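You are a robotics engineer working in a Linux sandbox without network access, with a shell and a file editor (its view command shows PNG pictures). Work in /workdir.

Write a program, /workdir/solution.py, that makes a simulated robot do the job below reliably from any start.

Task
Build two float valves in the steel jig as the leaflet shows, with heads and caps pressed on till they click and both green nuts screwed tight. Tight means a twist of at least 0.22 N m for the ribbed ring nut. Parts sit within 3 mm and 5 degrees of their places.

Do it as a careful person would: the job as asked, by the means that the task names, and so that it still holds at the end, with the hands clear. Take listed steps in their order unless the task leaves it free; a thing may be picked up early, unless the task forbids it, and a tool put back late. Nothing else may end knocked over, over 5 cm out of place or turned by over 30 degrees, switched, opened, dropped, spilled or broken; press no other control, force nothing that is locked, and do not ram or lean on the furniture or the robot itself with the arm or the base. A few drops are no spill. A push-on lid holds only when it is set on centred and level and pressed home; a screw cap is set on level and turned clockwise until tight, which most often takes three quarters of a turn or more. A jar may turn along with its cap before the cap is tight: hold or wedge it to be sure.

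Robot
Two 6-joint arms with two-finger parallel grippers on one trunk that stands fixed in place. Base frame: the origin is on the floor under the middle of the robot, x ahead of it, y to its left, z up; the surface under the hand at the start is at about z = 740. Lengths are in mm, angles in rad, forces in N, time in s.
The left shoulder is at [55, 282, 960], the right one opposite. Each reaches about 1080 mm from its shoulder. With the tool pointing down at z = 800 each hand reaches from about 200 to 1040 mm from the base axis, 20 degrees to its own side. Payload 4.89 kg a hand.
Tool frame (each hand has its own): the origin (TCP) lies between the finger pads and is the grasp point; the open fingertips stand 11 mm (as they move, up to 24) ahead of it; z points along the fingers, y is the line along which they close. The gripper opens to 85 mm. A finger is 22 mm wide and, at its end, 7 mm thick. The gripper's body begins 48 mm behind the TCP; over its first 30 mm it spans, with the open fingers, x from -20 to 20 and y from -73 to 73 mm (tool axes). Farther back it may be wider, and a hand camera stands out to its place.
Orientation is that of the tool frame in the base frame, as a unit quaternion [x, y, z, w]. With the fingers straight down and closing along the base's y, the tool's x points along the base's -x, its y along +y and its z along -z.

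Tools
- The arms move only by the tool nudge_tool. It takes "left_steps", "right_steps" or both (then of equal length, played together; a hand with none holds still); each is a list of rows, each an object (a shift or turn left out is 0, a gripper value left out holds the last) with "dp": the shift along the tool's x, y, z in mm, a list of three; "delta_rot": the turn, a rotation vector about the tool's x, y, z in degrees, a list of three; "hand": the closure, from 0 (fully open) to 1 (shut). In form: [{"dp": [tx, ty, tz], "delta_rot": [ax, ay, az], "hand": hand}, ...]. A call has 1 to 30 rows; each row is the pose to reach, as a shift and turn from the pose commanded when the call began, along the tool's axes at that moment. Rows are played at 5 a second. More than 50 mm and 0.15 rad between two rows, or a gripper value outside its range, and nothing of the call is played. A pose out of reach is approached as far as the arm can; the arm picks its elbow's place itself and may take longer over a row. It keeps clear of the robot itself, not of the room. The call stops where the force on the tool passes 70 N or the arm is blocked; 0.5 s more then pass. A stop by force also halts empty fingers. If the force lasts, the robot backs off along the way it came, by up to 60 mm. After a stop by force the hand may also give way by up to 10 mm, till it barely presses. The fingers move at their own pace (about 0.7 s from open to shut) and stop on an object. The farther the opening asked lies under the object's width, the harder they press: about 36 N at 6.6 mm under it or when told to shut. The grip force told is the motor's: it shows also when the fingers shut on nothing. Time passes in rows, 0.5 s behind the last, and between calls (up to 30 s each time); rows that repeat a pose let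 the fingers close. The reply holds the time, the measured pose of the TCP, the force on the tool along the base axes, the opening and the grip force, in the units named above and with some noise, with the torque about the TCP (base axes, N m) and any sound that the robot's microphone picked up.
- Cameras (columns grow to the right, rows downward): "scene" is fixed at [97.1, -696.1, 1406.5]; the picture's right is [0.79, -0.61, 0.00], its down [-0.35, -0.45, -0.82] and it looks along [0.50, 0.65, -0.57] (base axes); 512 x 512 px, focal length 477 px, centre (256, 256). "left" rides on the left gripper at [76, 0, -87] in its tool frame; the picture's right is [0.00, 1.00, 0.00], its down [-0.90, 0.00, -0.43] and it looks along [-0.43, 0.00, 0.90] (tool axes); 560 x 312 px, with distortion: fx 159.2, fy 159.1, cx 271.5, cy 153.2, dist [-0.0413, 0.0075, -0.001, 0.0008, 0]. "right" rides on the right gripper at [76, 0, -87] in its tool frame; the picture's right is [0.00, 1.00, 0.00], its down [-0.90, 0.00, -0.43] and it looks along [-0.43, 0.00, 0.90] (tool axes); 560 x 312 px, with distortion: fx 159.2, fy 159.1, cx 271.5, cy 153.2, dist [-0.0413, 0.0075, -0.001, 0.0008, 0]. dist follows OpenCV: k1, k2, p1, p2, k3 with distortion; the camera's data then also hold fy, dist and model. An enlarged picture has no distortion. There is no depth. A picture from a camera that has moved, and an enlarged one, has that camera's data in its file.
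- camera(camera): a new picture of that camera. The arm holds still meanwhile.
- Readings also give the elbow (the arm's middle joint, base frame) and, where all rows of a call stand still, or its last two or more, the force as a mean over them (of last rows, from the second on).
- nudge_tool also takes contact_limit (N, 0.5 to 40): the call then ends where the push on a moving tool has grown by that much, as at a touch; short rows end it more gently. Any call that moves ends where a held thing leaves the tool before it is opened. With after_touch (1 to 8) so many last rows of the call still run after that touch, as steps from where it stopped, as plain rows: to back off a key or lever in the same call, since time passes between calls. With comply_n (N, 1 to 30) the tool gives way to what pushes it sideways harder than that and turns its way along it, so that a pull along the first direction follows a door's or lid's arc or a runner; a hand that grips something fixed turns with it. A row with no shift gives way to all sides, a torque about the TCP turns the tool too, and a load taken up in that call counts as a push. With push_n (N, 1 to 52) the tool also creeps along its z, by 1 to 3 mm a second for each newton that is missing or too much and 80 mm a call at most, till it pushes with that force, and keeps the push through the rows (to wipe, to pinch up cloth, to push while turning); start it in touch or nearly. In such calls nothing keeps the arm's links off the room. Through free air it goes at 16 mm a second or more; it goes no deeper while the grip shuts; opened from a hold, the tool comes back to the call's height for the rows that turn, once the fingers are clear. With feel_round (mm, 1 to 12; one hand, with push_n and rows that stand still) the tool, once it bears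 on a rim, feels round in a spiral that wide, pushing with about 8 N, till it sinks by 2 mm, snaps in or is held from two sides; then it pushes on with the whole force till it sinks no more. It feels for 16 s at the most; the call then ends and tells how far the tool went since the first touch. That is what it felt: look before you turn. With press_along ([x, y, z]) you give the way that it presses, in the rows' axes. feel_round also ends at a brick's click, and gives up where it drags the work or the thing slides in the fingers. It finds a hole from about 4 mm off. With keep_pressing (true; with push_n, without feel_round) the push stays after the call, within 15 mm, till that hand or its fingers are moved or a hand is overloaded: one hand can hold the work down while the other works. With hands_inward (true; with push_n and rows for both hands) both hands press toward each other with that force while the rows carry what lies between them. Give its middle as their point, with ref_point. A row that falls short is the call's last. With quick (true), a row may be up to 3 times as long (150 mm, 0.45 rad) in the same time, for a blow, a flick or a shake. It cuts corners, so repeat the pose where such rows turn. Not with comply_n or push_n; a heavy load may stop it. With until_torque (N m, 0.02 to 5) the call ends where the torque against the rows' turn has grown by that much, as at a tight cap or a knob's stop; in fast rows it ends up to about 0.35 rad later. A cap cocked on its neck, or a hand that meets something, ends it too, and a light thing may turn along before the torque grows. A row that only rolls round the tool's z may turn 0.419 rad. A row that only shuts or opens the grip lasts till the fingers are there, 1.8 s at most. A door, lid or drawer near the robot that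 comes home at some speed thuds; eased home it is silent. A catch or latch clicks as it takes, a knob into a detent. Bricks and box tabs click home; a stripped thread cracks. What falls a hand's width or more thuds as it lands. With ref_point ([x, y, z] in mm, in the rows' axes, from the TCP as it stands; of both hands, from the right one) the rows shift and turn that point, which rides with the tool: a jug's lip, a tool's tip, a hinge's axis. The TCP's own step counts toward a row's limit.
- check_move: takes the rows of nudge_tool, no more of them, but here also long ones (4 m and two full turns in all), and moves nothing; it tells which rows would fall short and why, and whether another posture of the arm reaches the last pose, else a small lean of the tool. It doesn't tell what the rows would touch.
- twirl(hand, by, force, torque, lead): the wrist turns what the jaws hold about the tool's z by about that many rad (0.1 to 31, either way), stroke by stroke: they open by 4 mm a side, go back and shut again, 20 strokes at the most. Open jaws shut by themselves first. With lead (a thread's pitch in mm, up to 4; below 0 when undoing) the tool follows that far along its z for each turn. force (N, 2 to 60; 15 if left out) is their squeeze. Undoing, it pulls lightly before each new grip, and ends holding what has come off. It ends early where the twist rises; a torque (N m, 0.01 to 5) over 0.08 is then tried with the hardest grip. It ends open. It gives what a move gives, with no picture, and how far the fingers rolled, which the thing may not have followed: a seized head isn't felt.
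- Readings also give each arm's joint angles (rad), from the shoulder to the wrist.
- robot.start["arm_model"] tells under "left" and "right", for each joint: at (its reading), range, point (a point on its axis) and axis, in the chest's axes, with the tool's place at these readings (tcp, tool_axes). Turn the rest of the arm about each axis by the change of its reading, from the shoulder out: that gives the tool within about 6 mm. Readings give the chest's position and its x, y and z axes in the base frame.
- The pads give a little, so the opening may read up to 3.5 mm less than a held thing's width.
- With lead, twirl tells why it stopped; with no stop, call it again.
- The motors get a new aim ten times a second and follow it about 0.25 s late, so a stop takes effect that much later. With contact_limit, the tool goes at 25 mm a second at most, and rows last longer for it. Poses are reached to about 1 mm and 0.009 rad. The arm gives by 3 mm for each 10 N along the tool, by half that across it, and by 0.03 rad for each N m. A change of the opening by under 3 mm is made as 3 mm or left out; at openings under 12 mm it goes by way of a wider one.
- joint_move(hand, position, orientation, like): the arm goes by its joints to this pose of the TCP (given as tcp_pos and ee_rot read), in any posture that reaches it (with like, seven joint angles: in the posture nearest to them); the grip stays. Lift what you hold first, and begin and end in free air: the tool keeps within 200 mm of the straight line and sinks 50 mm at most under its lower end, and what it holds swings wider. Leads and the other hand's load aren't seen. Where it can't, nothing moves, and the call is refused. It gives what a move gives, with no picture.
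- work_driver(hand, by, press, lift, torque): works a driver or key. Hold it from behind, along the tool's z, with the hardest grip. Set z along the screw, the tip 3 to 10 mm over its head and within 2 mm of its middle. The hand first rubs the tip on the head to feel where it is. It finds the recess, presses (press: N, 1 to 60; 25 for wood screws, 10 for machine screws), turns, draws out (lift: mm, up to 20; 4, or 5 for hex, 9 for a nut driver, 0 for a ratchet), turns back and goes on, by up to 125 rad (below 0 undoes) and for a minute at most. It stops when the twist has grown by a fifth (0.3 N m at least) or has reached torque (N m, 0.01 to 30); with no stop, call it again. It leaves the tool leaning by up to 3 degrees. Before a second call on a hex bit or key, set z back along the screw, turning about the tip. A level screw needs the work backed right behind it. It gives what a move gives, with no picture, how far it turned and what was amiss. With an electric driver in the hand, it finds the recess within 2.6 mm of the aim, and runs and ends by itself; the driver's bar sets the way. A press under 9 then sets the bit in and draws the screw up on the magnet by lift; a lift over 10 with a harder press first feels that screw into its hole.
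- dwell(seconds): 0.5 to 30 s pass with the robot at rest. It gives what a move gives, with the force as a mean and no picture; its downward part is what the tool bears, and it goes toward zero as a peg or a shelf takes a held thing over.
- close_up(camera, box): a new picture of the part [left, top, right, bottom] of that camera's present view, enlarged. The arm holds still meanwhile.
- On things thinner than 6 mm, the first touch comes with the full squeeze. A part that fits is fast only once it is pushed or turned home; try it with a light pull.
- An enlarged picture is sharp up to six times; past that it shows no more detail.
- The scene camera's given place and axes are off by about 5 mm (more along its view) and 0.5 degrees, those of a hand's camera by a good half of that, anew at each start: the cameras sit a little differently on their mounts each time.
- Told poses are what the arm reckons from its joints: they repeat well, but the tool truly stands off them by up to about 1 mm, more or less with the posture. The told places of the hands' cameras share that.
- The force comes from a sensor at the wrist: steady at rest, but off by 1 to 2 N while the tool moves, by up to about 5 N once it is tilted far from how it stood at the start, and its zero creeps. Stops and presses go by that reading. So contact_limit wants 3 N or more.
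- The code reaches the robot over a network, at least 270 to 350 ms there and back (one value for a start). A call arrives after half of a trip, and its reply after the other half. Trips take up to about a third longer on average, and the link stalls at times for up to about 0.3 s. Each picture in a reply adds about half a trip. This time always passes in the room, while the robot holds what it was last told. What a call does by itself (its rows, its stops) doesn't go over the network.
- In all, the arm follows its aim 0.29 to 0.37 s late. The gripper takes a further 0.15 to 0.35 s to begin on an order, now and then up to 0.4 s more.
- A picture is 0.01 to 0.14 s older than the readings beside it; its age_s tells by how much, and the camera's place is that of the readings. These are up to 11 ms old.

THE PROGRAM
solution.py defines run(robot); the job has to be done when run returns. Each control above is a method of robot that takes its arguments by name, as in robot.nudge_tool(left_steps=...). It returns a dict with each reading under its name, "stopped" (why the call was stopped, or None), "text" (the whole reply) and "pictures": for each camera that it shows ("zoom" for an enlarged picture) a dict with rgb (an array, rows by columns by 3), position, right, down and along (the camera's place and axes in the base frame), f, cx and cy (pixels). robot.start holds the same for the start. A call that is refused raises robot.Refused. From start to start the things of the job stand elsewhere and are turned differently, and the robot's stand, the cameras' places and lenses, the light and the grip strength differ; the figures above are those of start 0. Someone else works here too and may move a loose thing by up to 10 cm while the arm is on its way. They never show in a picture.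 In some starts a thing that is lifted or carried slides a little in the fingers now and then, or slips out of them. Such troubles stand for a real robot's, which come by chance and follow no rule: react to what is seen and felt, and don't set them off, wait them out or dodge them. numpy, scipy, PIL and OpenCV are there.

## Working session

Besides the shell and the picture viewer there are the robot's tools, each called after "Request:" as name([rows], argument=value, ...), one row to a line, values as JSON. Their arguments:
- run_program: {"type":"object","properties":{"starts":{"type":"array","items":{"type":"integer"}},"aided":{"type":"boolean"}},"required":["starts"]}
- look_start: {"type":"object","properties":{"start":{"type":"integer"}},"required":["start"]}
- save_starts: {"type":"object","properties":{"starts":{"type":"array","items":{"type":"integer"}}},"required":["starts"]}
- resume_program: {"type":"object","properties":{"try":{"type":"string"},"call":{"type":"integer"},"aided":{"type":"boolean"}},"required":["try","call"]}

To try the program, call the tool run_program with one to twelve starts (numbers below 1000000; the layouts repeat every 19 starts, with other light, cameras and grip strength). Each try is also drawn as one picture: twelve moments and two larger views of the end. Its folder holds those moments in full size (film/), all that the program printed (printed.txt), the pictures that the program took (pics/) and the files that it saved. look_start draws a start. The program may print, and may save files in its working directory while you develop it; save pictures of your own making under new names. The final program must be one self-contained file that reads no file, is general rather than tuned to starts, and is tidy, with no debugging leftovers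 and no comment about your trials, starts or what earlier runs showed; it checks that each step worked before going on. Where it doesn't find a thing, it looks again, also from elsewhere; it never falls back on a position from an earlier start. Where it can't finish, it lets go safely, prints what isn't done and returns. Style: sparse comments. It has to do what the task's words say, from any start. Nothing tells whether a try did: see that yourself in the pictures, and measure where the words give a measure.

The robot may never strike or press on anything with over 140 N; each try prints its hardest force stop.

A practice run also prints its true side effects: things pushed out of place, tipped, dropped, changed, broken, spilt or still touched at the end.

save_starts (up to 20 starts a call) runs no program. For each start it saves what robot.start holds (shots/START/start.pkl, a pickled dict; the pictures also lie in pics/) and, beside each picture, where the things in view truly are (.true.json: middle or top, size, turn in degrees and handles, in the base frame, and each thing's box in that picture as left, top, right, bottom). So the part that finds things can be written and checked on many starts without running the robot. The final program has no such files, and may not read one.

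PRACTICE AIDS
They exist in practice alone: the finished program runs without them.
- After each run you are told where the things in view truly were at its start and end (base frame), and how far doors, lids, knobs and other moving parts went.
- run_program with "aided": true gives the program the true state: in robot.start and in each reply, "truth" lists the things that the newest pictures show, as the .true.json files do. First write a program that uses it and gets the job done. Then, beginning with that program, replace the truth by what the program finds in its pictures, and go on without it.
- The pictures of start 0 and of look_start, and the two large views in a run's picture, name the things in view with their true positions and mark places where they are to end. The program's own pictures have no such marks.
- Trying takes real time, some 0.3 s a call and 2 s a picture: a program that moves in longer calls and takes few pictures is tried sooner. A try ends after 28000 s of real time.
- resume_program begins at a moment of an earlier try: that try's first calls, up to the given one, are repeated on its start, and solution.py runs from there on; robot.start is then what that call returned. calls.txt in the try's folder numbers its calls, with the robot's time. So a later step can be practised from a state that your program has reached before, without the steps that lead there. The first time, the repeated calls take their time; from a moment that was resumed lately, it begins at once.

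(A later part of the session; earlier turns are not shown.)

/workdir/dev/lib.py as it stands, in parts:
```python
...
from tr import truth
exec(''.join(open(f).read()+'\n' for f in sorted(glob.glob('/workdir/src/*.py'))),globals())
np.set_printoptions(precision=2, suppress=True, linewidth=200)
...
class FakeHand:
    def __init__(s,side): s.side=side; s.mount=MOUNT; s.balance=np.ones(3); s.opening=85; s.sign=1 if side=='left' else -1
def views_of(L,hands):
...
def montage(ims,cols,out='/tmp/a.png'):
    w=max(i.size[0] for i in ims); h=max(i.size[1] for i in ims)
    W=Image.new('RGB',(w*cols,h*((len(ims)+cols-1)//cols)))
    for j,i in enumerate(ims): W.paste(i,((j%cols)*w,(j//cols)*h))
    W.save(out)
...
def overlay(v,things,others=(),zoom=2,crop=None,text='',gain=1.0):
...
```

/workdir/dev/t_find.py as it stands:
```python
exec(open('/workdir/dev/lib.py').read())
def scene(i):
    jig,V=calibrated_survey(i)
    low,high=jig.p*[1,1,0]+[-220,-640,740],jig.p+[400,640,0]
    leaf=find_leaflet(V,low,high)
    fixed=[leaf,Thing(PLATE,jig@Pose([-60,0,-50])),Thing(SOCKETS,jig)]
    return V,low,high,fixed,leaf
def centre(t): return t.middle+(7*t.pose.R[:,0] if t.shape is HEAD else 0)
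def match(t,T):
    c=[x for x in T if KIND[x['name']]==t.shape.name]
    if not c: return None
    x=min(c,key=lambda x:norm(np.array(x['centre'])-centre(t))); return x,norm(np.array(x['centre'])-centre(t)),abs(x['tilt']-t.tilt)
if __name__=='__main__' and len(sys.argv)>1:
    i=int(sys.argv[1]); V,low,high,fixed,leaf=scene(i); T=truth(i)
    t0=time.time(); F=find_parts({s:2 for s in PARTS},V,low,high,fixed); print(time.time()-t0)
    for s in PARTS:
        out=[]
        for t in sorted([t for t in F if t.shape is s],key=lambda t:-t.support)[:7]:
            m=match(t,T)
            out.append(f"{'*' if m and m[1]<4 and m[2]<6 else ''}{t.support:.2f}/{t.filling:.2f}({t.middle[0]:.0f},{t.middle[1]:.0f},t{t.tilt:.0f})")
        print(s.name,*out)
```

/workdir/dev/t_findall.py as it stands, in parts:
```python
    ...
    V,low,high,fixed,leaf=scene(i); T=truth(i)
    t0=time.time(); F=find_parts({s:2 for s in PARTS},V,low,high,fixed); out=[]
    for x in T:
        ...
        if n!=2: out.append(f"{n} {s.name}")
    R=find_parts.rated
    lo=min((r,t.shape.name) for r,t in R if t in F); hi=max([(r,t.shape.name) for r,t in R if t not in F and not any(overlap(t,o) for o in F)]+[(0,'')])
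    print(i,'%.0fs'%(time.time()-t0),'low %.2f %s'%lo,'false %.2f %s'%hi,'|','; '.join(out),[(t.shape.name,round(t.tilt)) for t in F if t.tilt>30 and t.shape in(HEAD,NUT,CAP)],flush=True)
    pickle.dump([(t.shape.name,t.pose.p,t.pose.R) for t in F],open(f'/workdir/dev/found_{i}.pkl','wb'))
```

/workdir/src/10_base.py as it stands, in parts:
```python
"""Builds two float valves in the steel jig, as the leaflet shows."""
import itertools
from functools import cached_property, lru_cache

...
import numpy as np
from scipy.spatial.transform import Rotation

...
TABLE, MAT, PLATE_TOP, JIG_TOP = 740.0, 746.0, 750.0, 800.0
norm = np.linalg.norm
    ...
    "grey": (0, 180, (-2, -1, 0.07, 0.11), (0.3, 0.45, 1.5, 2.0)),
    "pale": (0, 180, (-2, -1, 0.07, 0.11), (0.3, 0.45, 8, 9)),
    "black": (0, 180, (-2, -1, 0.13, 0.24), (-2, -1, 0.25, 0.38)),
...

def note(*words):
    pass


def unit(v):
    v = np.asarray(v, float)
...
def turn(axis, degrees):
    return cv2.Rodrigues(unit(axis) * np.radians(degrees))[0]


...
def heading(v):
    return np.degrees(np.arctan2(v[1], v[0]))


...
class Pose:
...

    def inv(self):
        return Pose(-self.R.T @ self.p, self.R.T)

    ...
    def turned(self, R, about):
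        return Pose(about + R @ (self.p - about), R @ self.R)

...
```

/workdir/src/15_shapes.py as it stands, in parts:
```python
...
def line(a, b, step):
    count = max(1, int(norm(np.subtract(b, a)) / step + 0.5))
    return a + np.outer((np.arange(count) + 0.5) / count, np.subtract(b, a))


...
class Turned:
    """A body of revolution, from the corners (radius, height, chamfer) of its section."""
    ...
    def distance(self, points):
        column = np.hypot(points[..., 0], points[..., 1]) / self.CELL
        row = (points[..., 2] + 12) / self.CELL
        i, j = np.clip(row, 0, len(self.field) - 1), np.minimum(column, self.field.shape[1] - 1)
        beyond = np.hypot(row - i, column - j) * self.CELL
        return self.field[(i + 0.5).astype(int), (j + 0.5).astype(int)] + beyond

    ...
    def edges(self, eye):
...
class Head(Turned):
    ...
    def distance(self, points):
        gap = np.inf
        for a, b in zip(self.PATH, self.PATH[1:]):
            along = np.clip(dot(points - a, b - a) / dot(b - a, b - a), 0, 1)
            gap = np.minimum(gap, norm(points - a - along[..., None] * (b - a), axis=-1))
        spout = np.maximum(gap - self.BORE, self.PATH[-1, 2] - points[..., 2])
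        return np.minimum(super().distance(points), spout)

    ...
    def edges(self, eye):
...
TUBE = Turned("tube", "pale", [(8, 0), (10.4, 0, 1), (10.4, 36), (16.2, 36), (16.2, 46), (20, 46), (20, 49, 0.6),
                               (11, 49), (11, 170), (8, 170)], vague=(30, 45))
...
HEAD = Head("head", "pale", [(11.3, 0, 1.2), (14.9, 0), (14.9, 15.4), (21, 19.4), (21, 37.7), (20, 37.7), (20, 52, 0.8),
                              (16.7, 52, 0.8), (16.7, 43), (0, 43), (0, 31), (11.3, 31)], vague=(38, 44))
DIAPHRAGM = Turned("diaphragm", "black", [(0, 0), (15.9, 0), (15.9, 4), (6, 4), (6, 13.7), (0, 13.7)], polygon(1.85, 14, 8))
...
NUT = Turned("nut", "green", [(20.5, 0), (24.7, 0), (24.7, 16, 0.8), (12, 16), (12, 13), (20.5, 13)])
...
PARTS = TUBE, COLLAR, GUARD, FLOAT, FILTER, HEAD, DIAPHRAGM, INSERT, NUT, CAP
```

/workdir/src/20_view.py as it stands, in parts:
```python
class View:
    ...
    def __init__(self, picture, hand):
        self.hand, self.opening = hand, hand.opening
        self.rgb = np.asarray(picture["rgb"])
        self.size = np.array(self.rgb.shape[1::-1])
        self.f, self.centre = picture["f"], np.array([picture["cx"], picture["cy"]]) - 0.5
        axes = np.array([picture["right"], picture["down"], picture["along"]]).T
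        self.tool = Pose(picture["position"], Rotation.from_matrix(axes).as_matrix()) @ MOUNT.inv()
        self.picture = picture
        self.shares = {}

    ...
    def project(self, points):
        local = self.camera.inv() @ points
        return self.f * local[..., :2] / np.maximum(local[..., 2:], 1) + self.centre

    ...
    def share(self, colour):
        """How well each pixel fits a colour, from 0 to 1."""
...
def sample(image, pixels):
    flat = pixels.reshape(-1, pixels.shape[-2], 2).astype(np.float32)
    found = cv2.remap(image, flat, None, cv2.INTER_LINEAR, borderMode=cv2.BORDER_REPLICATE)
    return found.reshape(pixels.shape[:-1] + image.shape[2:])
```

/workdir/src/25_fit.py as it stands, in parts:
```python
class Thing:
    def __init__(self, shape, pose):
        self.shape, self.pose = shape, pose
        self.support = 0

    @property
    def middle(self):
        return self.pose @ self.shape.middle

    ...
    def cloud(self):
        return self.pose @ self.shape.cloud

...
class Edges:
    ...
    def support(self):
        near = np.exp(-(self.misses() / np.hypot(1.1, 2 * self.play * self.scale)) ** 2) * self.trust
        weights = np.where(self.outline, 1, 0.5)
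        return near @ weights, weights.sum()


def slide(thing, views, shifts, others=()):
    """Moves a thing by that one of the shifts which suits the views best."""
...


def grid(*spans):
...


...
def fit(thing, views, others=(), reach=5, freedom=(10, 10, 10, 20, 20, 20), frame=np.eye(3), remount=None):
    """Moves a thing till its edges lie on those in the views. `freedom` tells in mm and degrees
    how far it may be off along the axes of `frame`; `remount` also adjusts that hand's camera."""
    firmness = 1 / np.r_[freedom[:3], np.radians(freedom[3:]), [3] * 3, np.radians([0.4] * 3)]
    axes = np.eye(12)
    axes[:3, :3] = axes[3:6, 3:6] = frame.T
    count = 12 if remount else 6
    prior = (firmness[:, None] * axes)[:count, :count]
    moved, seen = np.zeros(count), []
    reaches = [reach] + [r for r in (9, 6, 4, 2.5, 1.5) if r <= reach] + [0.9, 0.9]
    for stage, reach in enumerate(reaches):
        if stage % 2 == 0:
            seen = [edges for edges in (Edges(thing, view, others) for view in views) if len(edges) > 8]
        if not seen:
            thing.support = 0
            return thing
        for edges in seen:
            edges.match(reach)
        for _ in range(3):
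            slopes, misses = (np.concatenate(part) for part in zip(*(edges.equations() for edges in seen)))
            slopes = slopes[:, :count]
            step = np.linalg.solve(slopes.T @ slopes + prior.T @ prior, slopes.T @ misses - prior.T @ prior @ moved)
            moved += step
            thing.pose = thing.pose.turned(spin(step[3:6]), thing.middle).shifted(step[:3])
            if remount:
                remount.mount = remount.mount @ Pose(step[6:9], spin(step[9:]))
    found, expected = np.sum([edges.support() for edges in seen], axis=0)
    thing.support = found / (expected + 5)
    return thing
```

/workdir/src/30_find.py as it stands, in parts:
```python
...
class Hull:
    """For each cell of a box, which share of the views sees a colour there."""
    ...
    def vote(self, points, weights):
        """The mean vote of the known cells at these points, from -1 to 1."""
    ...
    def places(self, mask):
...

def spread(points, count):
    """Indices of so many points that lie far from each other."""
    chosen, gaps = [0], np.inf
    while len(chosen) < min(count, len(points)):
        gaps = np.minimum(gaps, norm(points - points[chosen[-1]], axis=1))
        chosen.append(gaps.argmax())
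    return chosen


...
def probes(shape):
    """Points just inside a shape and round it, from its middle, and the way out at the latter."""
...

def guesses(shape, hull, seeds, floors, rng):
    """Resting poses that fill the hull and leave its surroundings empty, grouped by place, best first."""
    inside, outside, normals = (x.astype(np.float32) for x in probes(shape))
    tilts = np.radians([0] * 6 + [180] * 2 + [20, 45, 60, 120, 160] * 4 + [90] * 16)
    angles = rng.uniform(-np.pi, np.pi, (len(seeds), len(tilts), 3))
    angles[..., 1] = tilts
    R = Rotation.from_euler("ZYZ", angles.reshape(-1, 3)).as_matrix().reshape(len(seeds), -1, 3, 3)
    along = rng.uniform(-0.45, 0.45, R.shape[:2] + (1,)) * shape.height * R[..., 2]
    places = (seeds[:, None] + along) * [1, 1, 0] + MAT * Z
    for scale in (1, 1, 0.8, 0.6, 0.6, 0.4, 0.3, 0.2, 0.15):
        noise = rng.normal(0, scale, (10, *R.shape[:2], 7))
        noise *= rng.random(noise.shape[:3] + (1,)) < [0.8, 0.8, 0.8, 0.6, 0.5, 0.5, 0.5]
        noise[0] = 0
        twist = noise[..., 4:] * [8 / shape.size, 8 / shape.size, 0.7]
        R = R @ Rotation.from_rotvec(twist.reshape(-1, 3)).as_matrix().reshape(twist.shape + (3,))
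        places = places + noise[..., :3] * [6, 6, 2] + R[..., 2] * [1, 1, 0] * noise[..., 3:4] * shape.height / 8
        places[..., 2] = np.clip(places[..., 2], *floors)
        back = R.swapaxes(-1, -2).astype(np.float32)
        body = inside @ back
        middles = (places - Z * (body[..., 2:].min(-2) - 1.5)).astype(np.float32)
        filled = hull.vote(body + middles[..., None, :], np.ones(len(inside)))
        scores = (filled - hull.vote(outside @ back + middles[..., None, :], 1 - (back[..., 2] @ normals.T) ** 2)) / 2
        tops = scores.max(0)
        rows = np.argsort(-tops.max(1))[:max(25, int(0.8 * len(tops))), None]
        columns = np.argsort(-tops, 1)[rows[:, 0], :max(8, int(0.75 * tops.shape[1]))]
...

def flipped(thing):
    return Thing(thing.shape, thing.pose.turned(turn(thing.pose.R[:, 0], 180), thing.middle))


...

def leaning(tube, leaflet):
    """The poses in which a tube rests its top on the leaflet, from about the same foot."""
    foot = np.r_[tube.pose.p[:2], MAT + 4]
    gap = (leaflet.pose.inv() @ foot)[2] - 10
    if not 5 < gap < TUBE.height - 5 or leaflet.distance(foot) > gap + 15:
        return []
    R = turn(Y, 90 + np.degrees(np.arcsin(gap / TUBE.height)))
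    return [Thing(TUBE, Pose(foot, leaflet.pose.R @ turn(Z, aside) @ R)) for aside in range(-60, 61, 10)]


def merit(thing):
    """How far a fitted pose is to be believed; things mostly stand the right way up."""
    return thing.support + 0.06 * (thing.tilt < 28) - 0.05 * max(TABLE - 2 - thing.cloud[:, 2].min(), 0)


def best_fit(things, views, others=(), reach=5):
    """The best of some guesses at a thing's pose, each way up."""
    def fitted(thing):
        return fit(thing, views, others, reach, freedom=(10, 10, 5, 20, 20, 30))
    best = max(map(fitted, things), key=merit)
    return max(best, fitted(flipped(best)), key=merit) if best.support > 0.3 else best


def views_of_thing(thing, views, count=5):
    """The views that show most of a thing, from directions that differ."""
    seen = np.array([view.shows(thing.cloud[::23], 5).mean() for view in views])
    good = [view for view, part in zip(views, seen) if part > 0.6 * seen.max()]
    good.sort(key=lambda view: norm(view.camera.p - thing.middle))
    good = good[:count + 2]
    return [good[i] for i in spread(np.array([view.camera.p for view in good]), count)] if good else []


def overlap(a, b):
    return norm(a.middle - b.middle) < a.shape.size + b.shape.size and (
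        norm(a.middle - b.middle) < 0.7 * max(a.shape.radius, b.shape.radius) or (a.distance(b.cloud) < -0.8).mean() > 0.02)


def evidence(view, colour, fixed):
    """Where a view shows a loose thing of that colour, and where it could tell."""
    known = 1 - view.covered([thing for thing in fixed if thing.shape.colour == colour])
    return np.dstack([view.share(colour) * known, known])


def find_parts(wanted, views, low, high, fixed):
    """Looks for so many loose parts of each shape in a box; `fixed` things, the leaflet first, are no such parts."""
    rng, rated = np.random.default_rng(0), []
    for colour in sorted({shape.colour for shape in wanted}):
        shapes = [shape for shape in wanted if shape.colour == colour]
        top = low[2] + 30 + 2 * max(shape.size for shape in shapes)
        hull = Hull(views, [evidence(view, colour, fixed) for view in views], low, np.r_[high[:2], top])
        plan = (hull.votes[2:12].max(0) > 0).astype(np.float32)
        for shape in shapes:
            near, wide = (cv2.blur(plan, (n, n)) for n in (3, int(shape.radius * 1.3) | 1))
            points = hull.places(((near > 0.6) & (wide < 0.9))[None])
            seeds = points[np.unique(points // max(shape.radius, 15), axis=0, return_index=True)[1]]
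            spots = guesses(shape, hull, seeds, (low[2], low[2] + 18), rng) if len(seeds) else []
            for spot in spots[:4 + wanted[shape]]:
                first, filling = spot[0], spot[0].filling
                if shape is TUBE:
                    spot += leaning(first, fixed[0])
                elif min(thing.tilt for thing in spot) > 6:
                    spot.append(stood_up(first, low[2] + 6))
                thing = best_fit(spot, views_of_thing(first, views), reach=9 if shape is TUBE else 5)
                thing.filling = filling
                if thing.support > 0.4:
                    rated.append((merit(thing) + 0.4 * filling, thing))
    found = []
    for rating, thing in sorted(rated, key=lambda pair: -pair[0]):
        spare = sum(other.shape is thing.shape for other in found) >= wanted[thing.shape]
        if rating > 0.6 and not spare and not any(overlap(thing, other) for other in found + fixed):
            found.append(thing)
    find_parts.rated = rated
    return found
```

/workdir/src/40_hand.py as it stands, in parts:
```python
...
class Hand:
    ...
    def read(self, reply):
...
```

```bash
cd /workdir && python - <<'E'
p='/workdir/src/30_find.py'
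s=open(p).read()
a=s.index('def overlap'); b=s.index('def evidence')
s=s[:a]+'''def overlap(a, b):
    near = norm(a.middle - b.middle) < a.shape.size + b.shape.size
    return near and max((a.distance(b.cloud) < 0.3).mean(), (b.distance(a.cloud) < 0.3).mean()) > 0.1


'''+s[b:]
open(p,'w').write(s)
E
cat > dev/findall.sh <<'E'
cd /workdir; export OMP_NUM_THREADS=1 OPENBLAS_NUM_THREADS=1
python dev/t_findall.py 0 1 2 3 4 5 6 7 8 9 > /tmp/o1 2>&1 &
python dev/t_findall.py 10 11 12 13 14 15 16 17 18 > /tmp/o2 2>&1; wait; cat /tmp/o1 /tmp/o2
E
bash dev/findall.sh
```

```text
0 17s low 0.81 diaphragm false 0.69 diaphragm | diaphragm d11 t152/24 s0.74; diaphragm d1 t19/0 s0.64 []
1 18s low 0.89 diaphragm false 0.72 insert | diaphragm d2 t17/0 s0.62; diaphragm d12 t177/0 s0.75 []
2 15s low 0.65 diaphragm false 0.00  | MISS nut [508.0, 103.0, 752.0] t9; diaphragm d5 t35/0 s0.49; head d9 t90/90 s0.68; 1 nut [('head', 90)]
3 20s low 0.70 diaphragm false 0.66 insert | diaphragm d6 t32/0 s0.53; head d6 t89/90 s0.65 [('head', 89)]
4 16s low 0.94 diaphragm false 0.00  | diaphragm d4 t7/24 s0.61; diaphragm d12 t173/0 s0.79 []
5 16s low 0.87 diaphragm false 0.70 tube | diaphragm d5 t26/0 s0.55; diaphragm d12 t176/0 s0.83 [('head', 90)]
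6 17s low 0.70 tube false 0.00  | insert d2 t19/0 s0.51; insert d2 t37/0 s0.44; MISS tube [750.0, -284.0, 831.0] t0; diaphragm d9 t163/16 s0.72; diaphragm d11 t169/0 s0.69 []
7 15s low 0.90 diaphragm false 0.68 diaphragm | diaphragm d2 t11/0 s0.70 []
8 17s low 0.85 diaphragm false 0.69 tube | diaphragm d3 t16/0 s0.58; diaphragm d1 t18/0 s0.68 []
9 15s low 0.74 diaphragm false 0.70 insert | MISS tube [718.0, -277.0, 833.0] t0; MISS diaphragm [506.0, 340.0, 747.0] t0; diaphragm d11 t163/13 s0.81; 1 tube []
10 16s low 0.69 diaphragm false 0.69 tube | diaphragm d4 t143/0 s0.49; diaphragm d7 t4/21 s0.61 [('head', 90)]
11 18s low 0.67 diaphragm false 0.59 tube | tube d7 t88/94 s0.60; diaphragm d2 t18/0 s0.56; diaphragm d3 t16/0 s0.68; head d9 t1/0 s0.63 []
12 15s low 0.88 diaphragm false 0.56 tube | diaphragm d4 t7/20 s0.58; diaphragm d5 t10/22 s0.65 []
13 15s low 0.91 diaphragm false 0.62 insert | diaphragm d1 t13/0 s0.64; diaphragm d11 t177/0 s0.76 []
14 15s low 0.68 tube false 0.00  | diaphragm d12 t171/0 s0.76; diaphragm d5 t145/0 s0.63 [('head', 89)]
15 14s low 0.86 diaphragm false 0.63 insert | MISS diaphragm [546.0, -269.0, 759.0] t0; diaphragm d10 t154/23 s0.73; 1 diaphragm [('head', 90)]
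16 15s low 0.70 diaphragm false 0.68 diaphragm | MISS diaphragm [509.0, 148.0, 747.0] t0 [('head', 90)]
17 18s low 0.93 head false 0.00  | diaphragm d3 t17/0 s0.65; diaphragm d2 t11/0 s0.61 [('head', 89)]
18 15s low 0.85 diaphragm false 0.66 insert | diaphragm d2 t15/0 s0.61; diaphragm d11 t176/0 s0.80 []
```

```bash
cd /workdir
cat > /tmp/s.py <<'E'
__name__='x'
exec(open('/workdir/dev/t_find.py').read())
ims=[]
def show(i,sh,c,n=3,zoom=3,tilt=None):
    V,low,high,fixed,leaf=scene(i)
    t=Thing(sh,Pose(np.array(c)-sh.middle)); W=views_of_thing(t,V)
    fit(t,W,reach=2.5); print(i,sh.name,len(W),t.middle,t.tilt,t.support)
    for v in W[:n]:
        im=overlay(v,[t],zoom=zoom,crop=240,text=f'{i}',gain=1.5 if sh is DIAPHRAGM else 1); ims.append(im)
        old=v.rgb; v.rgb=np.dstack([v.share(sh.colour)*255]*3); ims.append(overlay(v,[t],zoom=zoom,crop=240)); v.rgb=old
show(9,DIAPHRAGM,[506,340,747],2,4); show(15,DIAPHRAGM,[546,-269,759],2,4); show(16,DIAPHRAGM,[509,148,747],2,4); show(4,DIAPHRAGM,[595,-222,759],2,4)
show(6,TUBE,[750,-284,831],4,1); show(9,TUBE,[718,-277,833],4,1); show(2,NUT,[508,103,752],4,3)
montage(ims,8)
E
python /tmp/s.py
```

```text
9 diaphragm 2 [505.78 339.71 746.73] 2.9471860533881764 0.744186665827879
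15 diaphragm 5 [ 546.24 -270.09  757.81] 2.1229463462828253 0.7278246430457677
16 diaphragm 5 [508.22 148.22 746.58] 0.9172346166812007 0.7624254101003095
4 diaphragm 5 [ 595.34 -221.93  757.94] 1.2008158823448858 0.7548893770363195
6 tube 5 [ 750.46 -283.72  831.64] 0.504768399603467 0.7080263186158794
9 tube 5 [ 718.06 -277.24  833.53] 0.20968701004690599 0.6429357128901146
2 nut 5 [508.44 103.21 751.75] 9.690090104929487 0.6334898589811927
```

View /tmp/a.png

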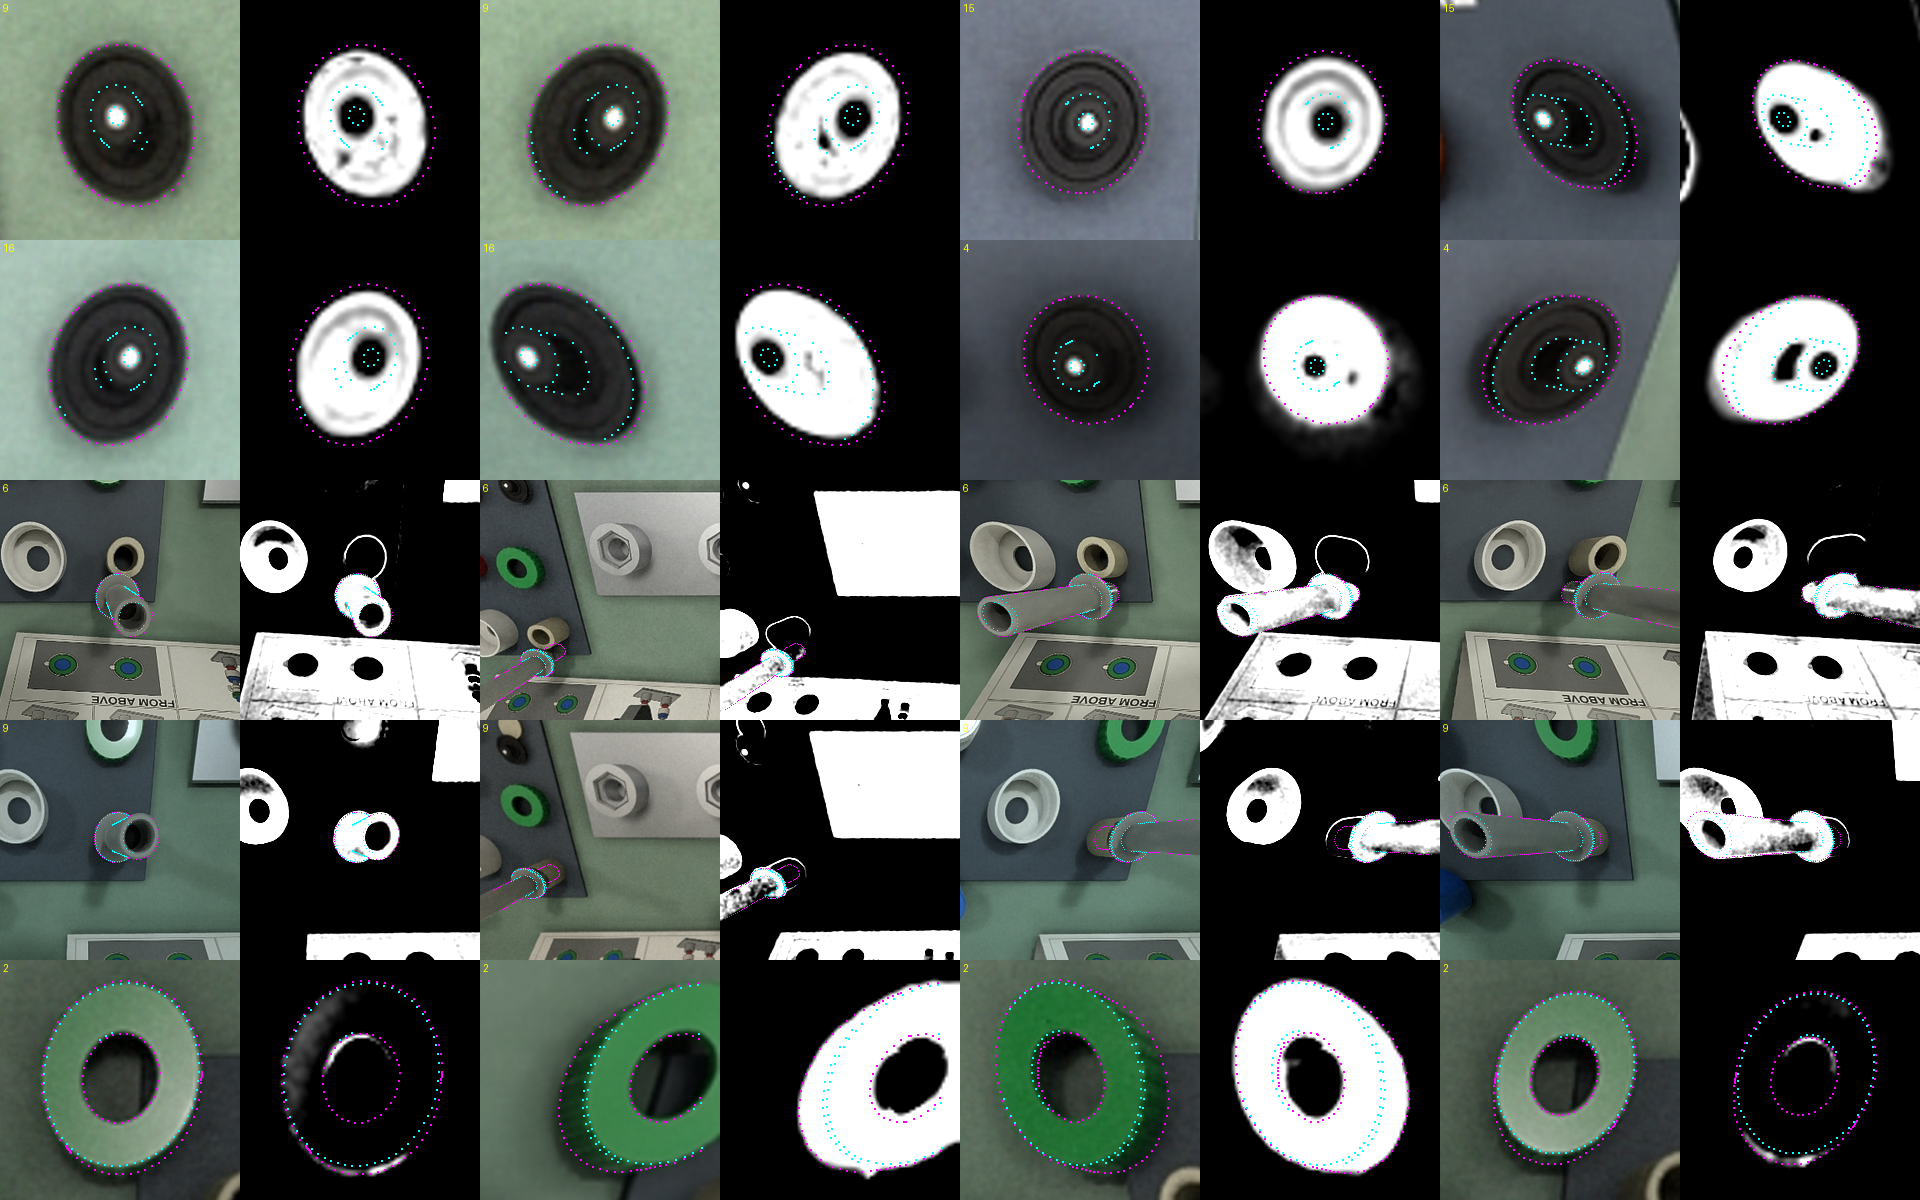

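```bash
cd /workdir && python - <<'E'
p='/workdir/src/30_find.py'
s=open(p).read()
a=s.index('def flipped'); b=s.index('def leaning')
s=s[:a]+'''def flipped(thing, views):
    other = Thing(thing.shape, thing.pose.turned(turn(thing.pose.R[:, 0], 180), thing.middle))
    return slide(other, views, np.outer(np.arange(-11, 11.1), other.pose.axis))


def stood_up(thing, views):
    bottom = np.r_[thing.middle[:2], thing.cloud[:, 2].min() + 2]
    other = Thing(thing.shape, Pose(bottom, turn(Z, heading(thing.pose.R[:, 0]))))
    return slide(other, views, grid(*[np.arange(-4.5, 4.6, 1.5)] * 2, np.arange(-8, 8.1, 2)))


def spout_turned(head, views):
    """The head turned about its axis till its spout covers what is pale in all views."""
    rolls = np.arange(0, 360, 6)
    spout = np.vstack([line(a, b, 3) + Y * side for a, b in zip(HEAD.PATH[1:], HEAD.PATH[2:]) for side in (-3.5, 0, 3.5)])
    points = np.array([head.pose @ (spout @ turn(Z, roll).T) for roll in rolls])
    pale = np.mean([sample(view.share("pale"), view.project(points)) for view in views], axis=0)
    scores = (pale ** 2 * (points[..., 2] > TABLE)).mean(1)
    roll = rolls[(scores + np.roll(scores, 1) + np.roll(scores, -1)).argmax()]
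    return Thing(HEAD, Pose(head.pose.p, head.pose.R @ turn(Z, roll)))


'''+s[b:]
a=s.index('def merit'); b=s.index('def views_of_thing')
s=s[:a]+'''def best_fit(things, views, others=(), reach=5):
    """The best of some guesses at a thing's pose, either way up; things mostly stand upright."""
    def fitted(thing):
        return fit(thing, views, others, reach, freedom=(10, 10, 5, 20, 20, 30))

    def merit(thing):
        sunk = max(TABLE - 2 - thing.cloud[:, 2].min(), 0)
        return (thing.support - 0.25 + 0.05 * (thing.tilt < 28) - 0.05 * sunk) * np.sqrt(thing.expected)
    best = max(map(fitted, things), key=merit)
    if best.support > 0.3:
        things = [best, fitted(flipped(best, views))]
        if best.shape is HEAD:
            things += [fitted(spout_turned(thing, views)) for thing in things]
        best = max(things, key=merit)
    return best


'''+s[b:]
s=s.replace('''    return np.dstack([view.share(colour) * known, known])''','''    share = view.share(colour)
    if colour == "black":
        share = cv2.dilate(cv2.morphologyEx(share, cv2.MORPH_CLOSE, np.ones((13, 13))), np.ones((3, 3)))
    return np.dstack([share * known, known])''')
s=s.replace('''        plan = (hull.votes[2:12].max(0) > 0).astype(np.float32)
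        for shape in shapes:
''','''        for shape in shapes:
            layers = slice(2, 22 if shape is TUBE else 10)
            plan = ((hull.values * hull.known)[layers].max(0) > (0.65 if colour == "pale" else 0.45)).astype(np.float32)
''')
s=s.replace('''                first, filling = spot[0], spot[0].filling
''','''                first, filling, seen = spot[0], spot[0].filling, views_of_thing(spot[0], views)
''').replace('''                elif min(thing.tilt for thing in spot) > 6:
                    spot.append(stood_up(first, low[2] + 6))
                thing = best_fit(spot, views_of_thing(first, views), reach''','''                else:
                    spot.append(stood_up(first, seen))
                thing = best_fit(spot, seen, reach''').replace('rated.append((merit(thing) + 0.4 * filling, thing))','rated.append((thing.support + 0.4 * filling, thing))')
open(p,'w').write(s)
p='/workdir/src/25_fit.py'
s=open(p).read()
s=s.replace("        self.support = 0\n","        self.support = self.expected = 0\n",1)
s=s.replace('''    found, expected = np.sum([edges.support() for edges in seen], axis=0)
    thing.support = found / (expected + 5)''','''    found, thing.expected = np.sum([edges.support() for edges in seen], axis=0)
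    thing.support = found / (thing.expected + 5)''')
open(p,'w').write(s)
p='/workdir/src/10_base.py'
s=open(p).read()
import re
s=re.sub(r'    "white".*\n    "grey".*\n','',s).replace('"pale": (0, 180, (-2, -1, 0.07, 0.11)','"pale": (0, 180, (-2, -1, 0.08, 0.135)')
open(p,'w').write(s)
E
bash dev/findall.sh
```

```text
0 23s low 0.84 tube false 0.69 diaphragm | diaphragm d2 t16/0 s0.60 []
1 21s low 0.96 tube false 0.70 insert |  []
2 22s low 0.76 nut false 0.63 insert |  [('head', 90)]
3 24s low 0.87 tube false 0.64 insert |  [('head', 90)]
4 21s low 0.95 float false 0.67 diaphragm |  []
5 21s low 0.80 head false 0.00  |  [('head', 90)]
6 20s low 0.69 tube false 0.62 diaphragm | MISS tube [750.0, -284.0, 831.0] t0 []
7 19s low 0.88 tube false 0.67 diaphragm | filter d1 t74/85 s0.64; diaphragm d1 t10/0 s0.70 []
8 19s low 0.83 guard false 0.63 tube | diaphragm d3 t14/0 s0.62; diaphragm d2 t19/0 s0.73 []
9 17s low 0.83 tube false 0.77 diaphragm |  []
10 20s low 0.89 diaphragm false 0.71 insert |  [('head', 90)]
11 23s low 0.86 tube false 0.59 tube |  []
12 21s low 0.89 collar false 0.77 tube |  []
13 21s low 0.91 collar false 0.60 insert | diaphragm d1 t10/0 s0.63 []
14 17s low 0.91 tube false 0.65 insert |  [('head', 89)]
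15 17s low 0.86 tube false 0.68 diaphragm |  [('head', 90)]
16 16s low 0.90 filter false 0.67 insert |  [('head', 90)]
17 22s low 0.89 collar false 0.00  | tube d6 t96/94 s0.75; diaphragm d3 t16/0 s0.67; diaphragm d2 t14/0 s0.64 [('head', 90)]
18 18s low 0.66 tube false 0.64 tube | MISS tube [778.0, -276.0, 833.0] t0; diaphragm d2 t16/0 s0.71 []
```

```bash
cd /workdir && cat > /tmp/s.py <<'E'
__name__='x'
exec(open('/workdir/dev/t_find.py').read())
g0=guesses
def guesses(shape,hull,seeds,floors,rng):
    sp=g0(shape,hull,seeds,floors,rng); print(len(seeds),'seeds; near',(norm(seeds[:,:2]-C[:2],axis=1)<25).sum())
    ins,out,nor=probes(shape); m=np.array(C,float)
    print('true',hull.vote((ins+m).astype(np.float32),np.ones(len(ins))),hull.vote((out+m).astype(np.float32),1-nor[:,2]**2))
    print([(s[0].middle.round().tolist(),round(s[0].tilt),round(float(s[0].filling),2)) for s in sp[:10]]); return sp
for i,C in ((6,[750,-284,831]),(18,[778,-276,833]),(9,[718,-277,833])):
    V,low,high,fixed,leaf=scene(i); F=find_parts({TUBE:2},V,low,high,fixed)
E
python /tmp/s.py
```

```text
161 seeds; near 8
true 0.6028824329376221 -0.26638713115660184
[([759.0, 446.0, 760.0], 93, 0.69), ([634.0, -618.0, 762.0], 89, 0.53), ([691.0, -614.0, 767.0], 97, 0.52), ([661.0, -593.0, 821.0], 28, 0.45), ([572.0, -619.0, 765.0], 90, 0.42), ([754.0, 438.0, 816.0], 50, 0.41), ([752.0, 380.0, 834.0], 11, 0.4), ([755.0, 512.0, 760.0], 91, 0.34), ([756.0, 379.0, 763.0], 96, 0.29), ([744.0, -589.0, 827.0], 156, 0.25)]
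161 seeds; near 8
true 0.5912778029839197 -0.322743097075561
[([785.0, 450.0, 767.0], 96, 0.72), ([719.0, -618.0, 767.0], 96, 0.51), ([779.0, -279.0, 832.0], 4, 0.51), ([776.0, 407.0, 824.0], 15, 0.45), ([638.0, -618.0, 767.0], 88, 0.43), ([771.0, 491.0, 827.0], 24, 0.41), ([794.0, 391.0, 768.0], 100, 0.41), ([777.0, 505.0, 764.0], 92, 0.4), ([752.0, -593.0, 823.0], 27, 0.35), ([687.0, -591.0, 825.0], 156, 0.34)]
164 seeds; near 7
true 0.33031167288621266 -0.4357229889480403
[([827.0, 159.0, 760.0], 95, 0.61), ([630.0, -617.0, 772.0], 78, 0.45), ([719.0, -280.0, 835.0], 4, 0.44), ([711.0, -620.0, 768.0], 89, 0.42), ([764.0, 215.0, 762.0], 90, 0.37), ([869.0, 104.0, 774.0], 102, 0.36), ([686.0, -595.0, 819.0], 43, 0.35), ([597.0, -595.0, 822.0], 35, 0.34), ([693.0, 139.0, 763.0], 91, 0.27), ([924.0, 123.0, 819.0], 35, 0.27)]
```

```bash
cd /workdir && python - <<'E'
p='/workdir/src/30_find.py'
s=open(p).read()
s=s.replace('''        twist = noise[..., 4:] * [8 / shape.size, 8 / shape.size, 0.7]
''','''        twist = noise[..., 4:] * [8 / shape.size, 8 / shape.size, 0.7]
        twist[..., :2] *= (R[..., 2:, 2] < 0.99999) | (scale < 0.35)
''')
s=s.replace('''                    spot += leaning(first, fixed[0])
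''','''                    spot += leaning(first, fixed[0])
''')
a=s.index('def find_parts')
s=s[:a]+'''def candidates(shape, count, hull, views, fixed, rng):
    """Fitted poses of a shape at its likeliest places in a hull, each with a rating."""
    layers = (hull.values * hull.known)[2:22 if shape is TUBE else 10]
    plan = (layers.max(0) > (0.65 if shape.colour == "pale" else 0.45)).astype(np.float32)
    near, wide = (cv2.blur(plan, (n, n)) for n in (3, int(shape.radius * 1.3) | 1))
    points = hull.places(((near > 0.6) & (wide < 0.9))[None])
    seeds = points[np.unique(points // max(shape.radius, 15), axis=0, return_index=True)[1]]
    for spot in guesses(shape, hull, seeds, rng)[:count] if len(seeds) else ():
        first, filling, seen = spot[0], spot[0].filling, views_of_thing(spot[0], views)
        spot += leaning(first, fixed[0]) if shape is TUBE else [stood_up(first, seen)]
        thing = best_fit(spot, seen, reach=9 if shape is TUBE else 5)
        yield thing.support + 0.4 * filling, thing


def find_parts(wanted, views, low, high, fixed):
    """Looks in a box for the wanted shapes; `fixed` things, the leaflet first, are no such parts."""
    rng, found, wanted = np.random.default_rng(len(views)), [], list(wanted)
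    find_parts.rated = []
    for _ in range(2):
        rated = []
        for colour in sorted({shape.colour for shape in wanted}):
            shapes = [shape for shape in PARTS if shape in wanted and shape.colour == colour]
            top = low[2] + 30 + 2 * max(shape.size for shape in shapes)
            hull = Hull(views, [evidence(view, colour, fixed + found) for view in views], low, np.r_[high[:2], top])
            for shape in shapes:
                rated += candidates(shape, 3 + wanted.count(shape), hull, views, fixed, rng)
        for rating, thing in sorted(rated, key=lambda pair: -pair[0]):
            if rating > 0.73 and thing.shape in wanted and not any(overlap(thing, other) for other in found + fixed):
                found.append(thing)
                wanted.remove(thing.shape)
        find_parts.rated += rated
    return found
'''
s=s.replace('def guesses(shape, hull, seeds, floors, rng)','def guesses(shape, hull, seeds, rng)').replace("np.clip(places[..., 2], *floors)","np.clip(places[..., 2], hull.low[2], hull.low[2] + 18)")
open(p,'w').write(s)
for p in ('/workdir/dev/t_find.py','/workdir/dev/t_findall.py'):
    s=open(p).read().replace('{s:2 for s in PARTS}','PARTS*2'); open(p,'w').write(s)
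E
bash dev/findall.sh
```

```text
0 22s low 0.82 tube false 0.72 diaphragm | diaphragm d1 t17/0 s0.67 []
1 19s low 0.97 collar false 0.68 insert | diaphragm d2 t15/0 s0.67 []
2 19s low 0.76 nut false 0.63 insert | diaphragm d3 t15/0 s0.60 [('head', 90)]
3 21s low 0.87 diaphragm false 0.73 insert | diaphragm d3 t3/13 s0.62 [('head', 90)]
4 19s low 0.94 diaphragm false 0.69 diaphragm | diaphragm d2 t16/24 s0.64 []
5 19s low 0.91 head false 0.64 diaphragm |  [('head', 90)]
6 19s low 0.79 filter false 0.69 tube | diaphragm d2 t6/16 s0.55 []
7 18s low 0.89 filter false 0.73 diaphragm | filter d4 t3/0 s0.65; diaphragm d1 t9/0 s0.72 []
8 18s low 0.83 guard false 0.67 tube | diaphragm d2 t16/0 s0.63 []
9 17s low 0.84 tube false 0.75 diaphragm |  []
10 19s low 0.90 diaphragm false 0.70 insert |  [('head', 90)]
11 18s low 0.86 tube false 0.61 tube | diaphragm d2 t17/0 s0.68 []
12 20s low 0.90 collar false 0.71 insert | diaphragm d5 t7/22 s0.61 []
13 19s low 0.92 collar false 0.63 insert |  []
14 18s low 0.91 tube false 0.65 insert |  [('head', 89)]
15 18s low 0.86 tube false 0.72 diaphragm |  [('head', 90)]
16 17s low 0.91 filter false 0.70 diaphragm |  [('head', 90)]
17 21s low 0.84 insert false 0.62 tube | insert d0 t14/0 s0.52; diaphragm d1 t19/0 s0.66 [('head', 90)]
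18 18s low 0.87 tube false 0.64 tube |  []
```

```bash
cd /workdir
python - <<'E'
p='/workdir/src/10_base.py'
s=open(p).read()
s=s.replace('import itertools\n','from collections import namedtuple\n').replace('from scipy.spatial.transform','from scipy.spatial import cKDTree\nfrom scipy.spatial.transform')
s=s.replace('''def note(*words):
    pass


''','')
s=s.replace('''    def inv(self):''','''    def back(self, by):
        return Pose(self.p - by * self.axis, self.R)

    def inv(self):''')
open(p,'w').write(s)
p='/workdir/src/20_view.py'
s=open(p).read()
s=s.replace('Pose(picture["position"], Rot','Pose(picture["position"] + hand.shift, Rot').replace("        self.picture = picture\n","        note_view(self, picture)\n")
open(p,'w').write(s)
p='/workdir/dev/lib.py'
s=open(p).read()
s=s.replace("exec(''.join(open(f)","def note(*a): pass\ndef note_view(v,p): v.picture=p\nexec(''.join(open(f)",1).replace("s.opening=85;","s.opening=85; s.shift=np.zeros(3);")
open(p,'w').write(s)
p='/workdir/src/30_find.py'
s=open(p).read()
s=s.replace("    find_parts.rated = []\n","").replace("        find_parts.rated += rated\n","        note('rated', [(t.shape.name, t.middle.round(), round(t.tilt), round(r, 2)) for r, t in rated if r > 0.6])\n")
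s=s.replace('''def spread(points''','''def find_holders(views, low, high):
    """The beige cups and pegs on the mats, as upright cylinders."""
    hull = Hull(views, [evidence(view, "beige", []) for view in views], [*low[:2], MAT + 3], np.r_[high[:2], MAT + 50])
    solid = hull.values * hull.known > 0.6
    count, labels = cv2.connectedComponents(cv2.morphologyEx(solid.any(0).astype(np.uint8), cv2.MORPH_OPEN, np.ones((2, 2))))
    holders = []
    for label in range(1, count):
        points = hull.places(solid & (labels == label))
        if len(points) > 25:
            centre, radius = cv2.minEnclosingCircle(points[:, :2].astype(np.float32))
            if 4 < radius < 25:
                top = points[norm(points[:, :2] - centre, axis=1) > radius - 3.5, 2].max() - MAT
                shape = Turned("holder", "beige", [(0, 0), (radius + 1, 0), (radius + 1, top), (0, top)])
                holders.append(Thing(shape, Pose([*centre, MAT])))
    return holders


def spread(points''')
open(p,'w').write(s)
p='/workdir/dev/t_findall.py'
s=open(p).read()
a=s.index("    R=find_parts.rated"); b=s.index("    print(i")
s=s[:a]+s[b:].replace("'low %.2f %s'%lo,'false %.2f %s'%hi,","")
open(p,'w').write(s)
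E
cat > /tmp/s.py <<'E'
__name__='x'
exec(open('/workdir/dev/t_find.py').read())
ims=[]
for i in (2,3,6,8,13):
    V,low,high,fixed,leaf=scene(i); H=find_holders(V,low,high)
    print(i,[((h.pose.p-fixed[2].pose.p)[:2].round().astype(int).tolist(),round(float(h.shape.radius)),int(h.shape.height)) for h in H])
    if i in (2,8):
        for v in (V[1],V[3],V[8]): ims.append(overlay(v,H,zoom=1))
montage(ims,3)
E
python /tmp/s.py
```

```text
2 [([-62, -365], 20, 48), ([-64, -242], 6, 18), ([108, -186], 23, 48), ([-62, -176], 15, 48), ([-62, 184], 16, 48), ([18, 203], 13, 30), ([110, 364], 24, 48), ([-64, 365], 17, 45)]
3 [([-62, -365], 17, 48), ([110, -186], 22, 45), ([-62, -177], 15, 48), ([-65, 182], 17, 48), ([20, 204], 11, 30), ([108, 362], 18, 33), ([-61, 365], 16, 42)]
6 [([-64, -367], 12, 48), ([108, -187], 23, 33), ([334, 104], 17, 45), ([-64, 184], 15, 48), ([-63, 307], 7, 21), ([109, 365], 22, 48), ([-62, 368], 14, 39)]
8 [([-62, -367], 13, 48), ([112, -185], 20, 48), ([-64, -181], 12, 30), ([-66, 184], 15, 48), ([112, 364], 24, 48), ([-66, 368], 13, 36)]
13 [([-80, -354], 18, 48), ([-82, -234], 6, 18), ([-66, 182], 15, 42), ([-68, 365], 17, 42)]
```

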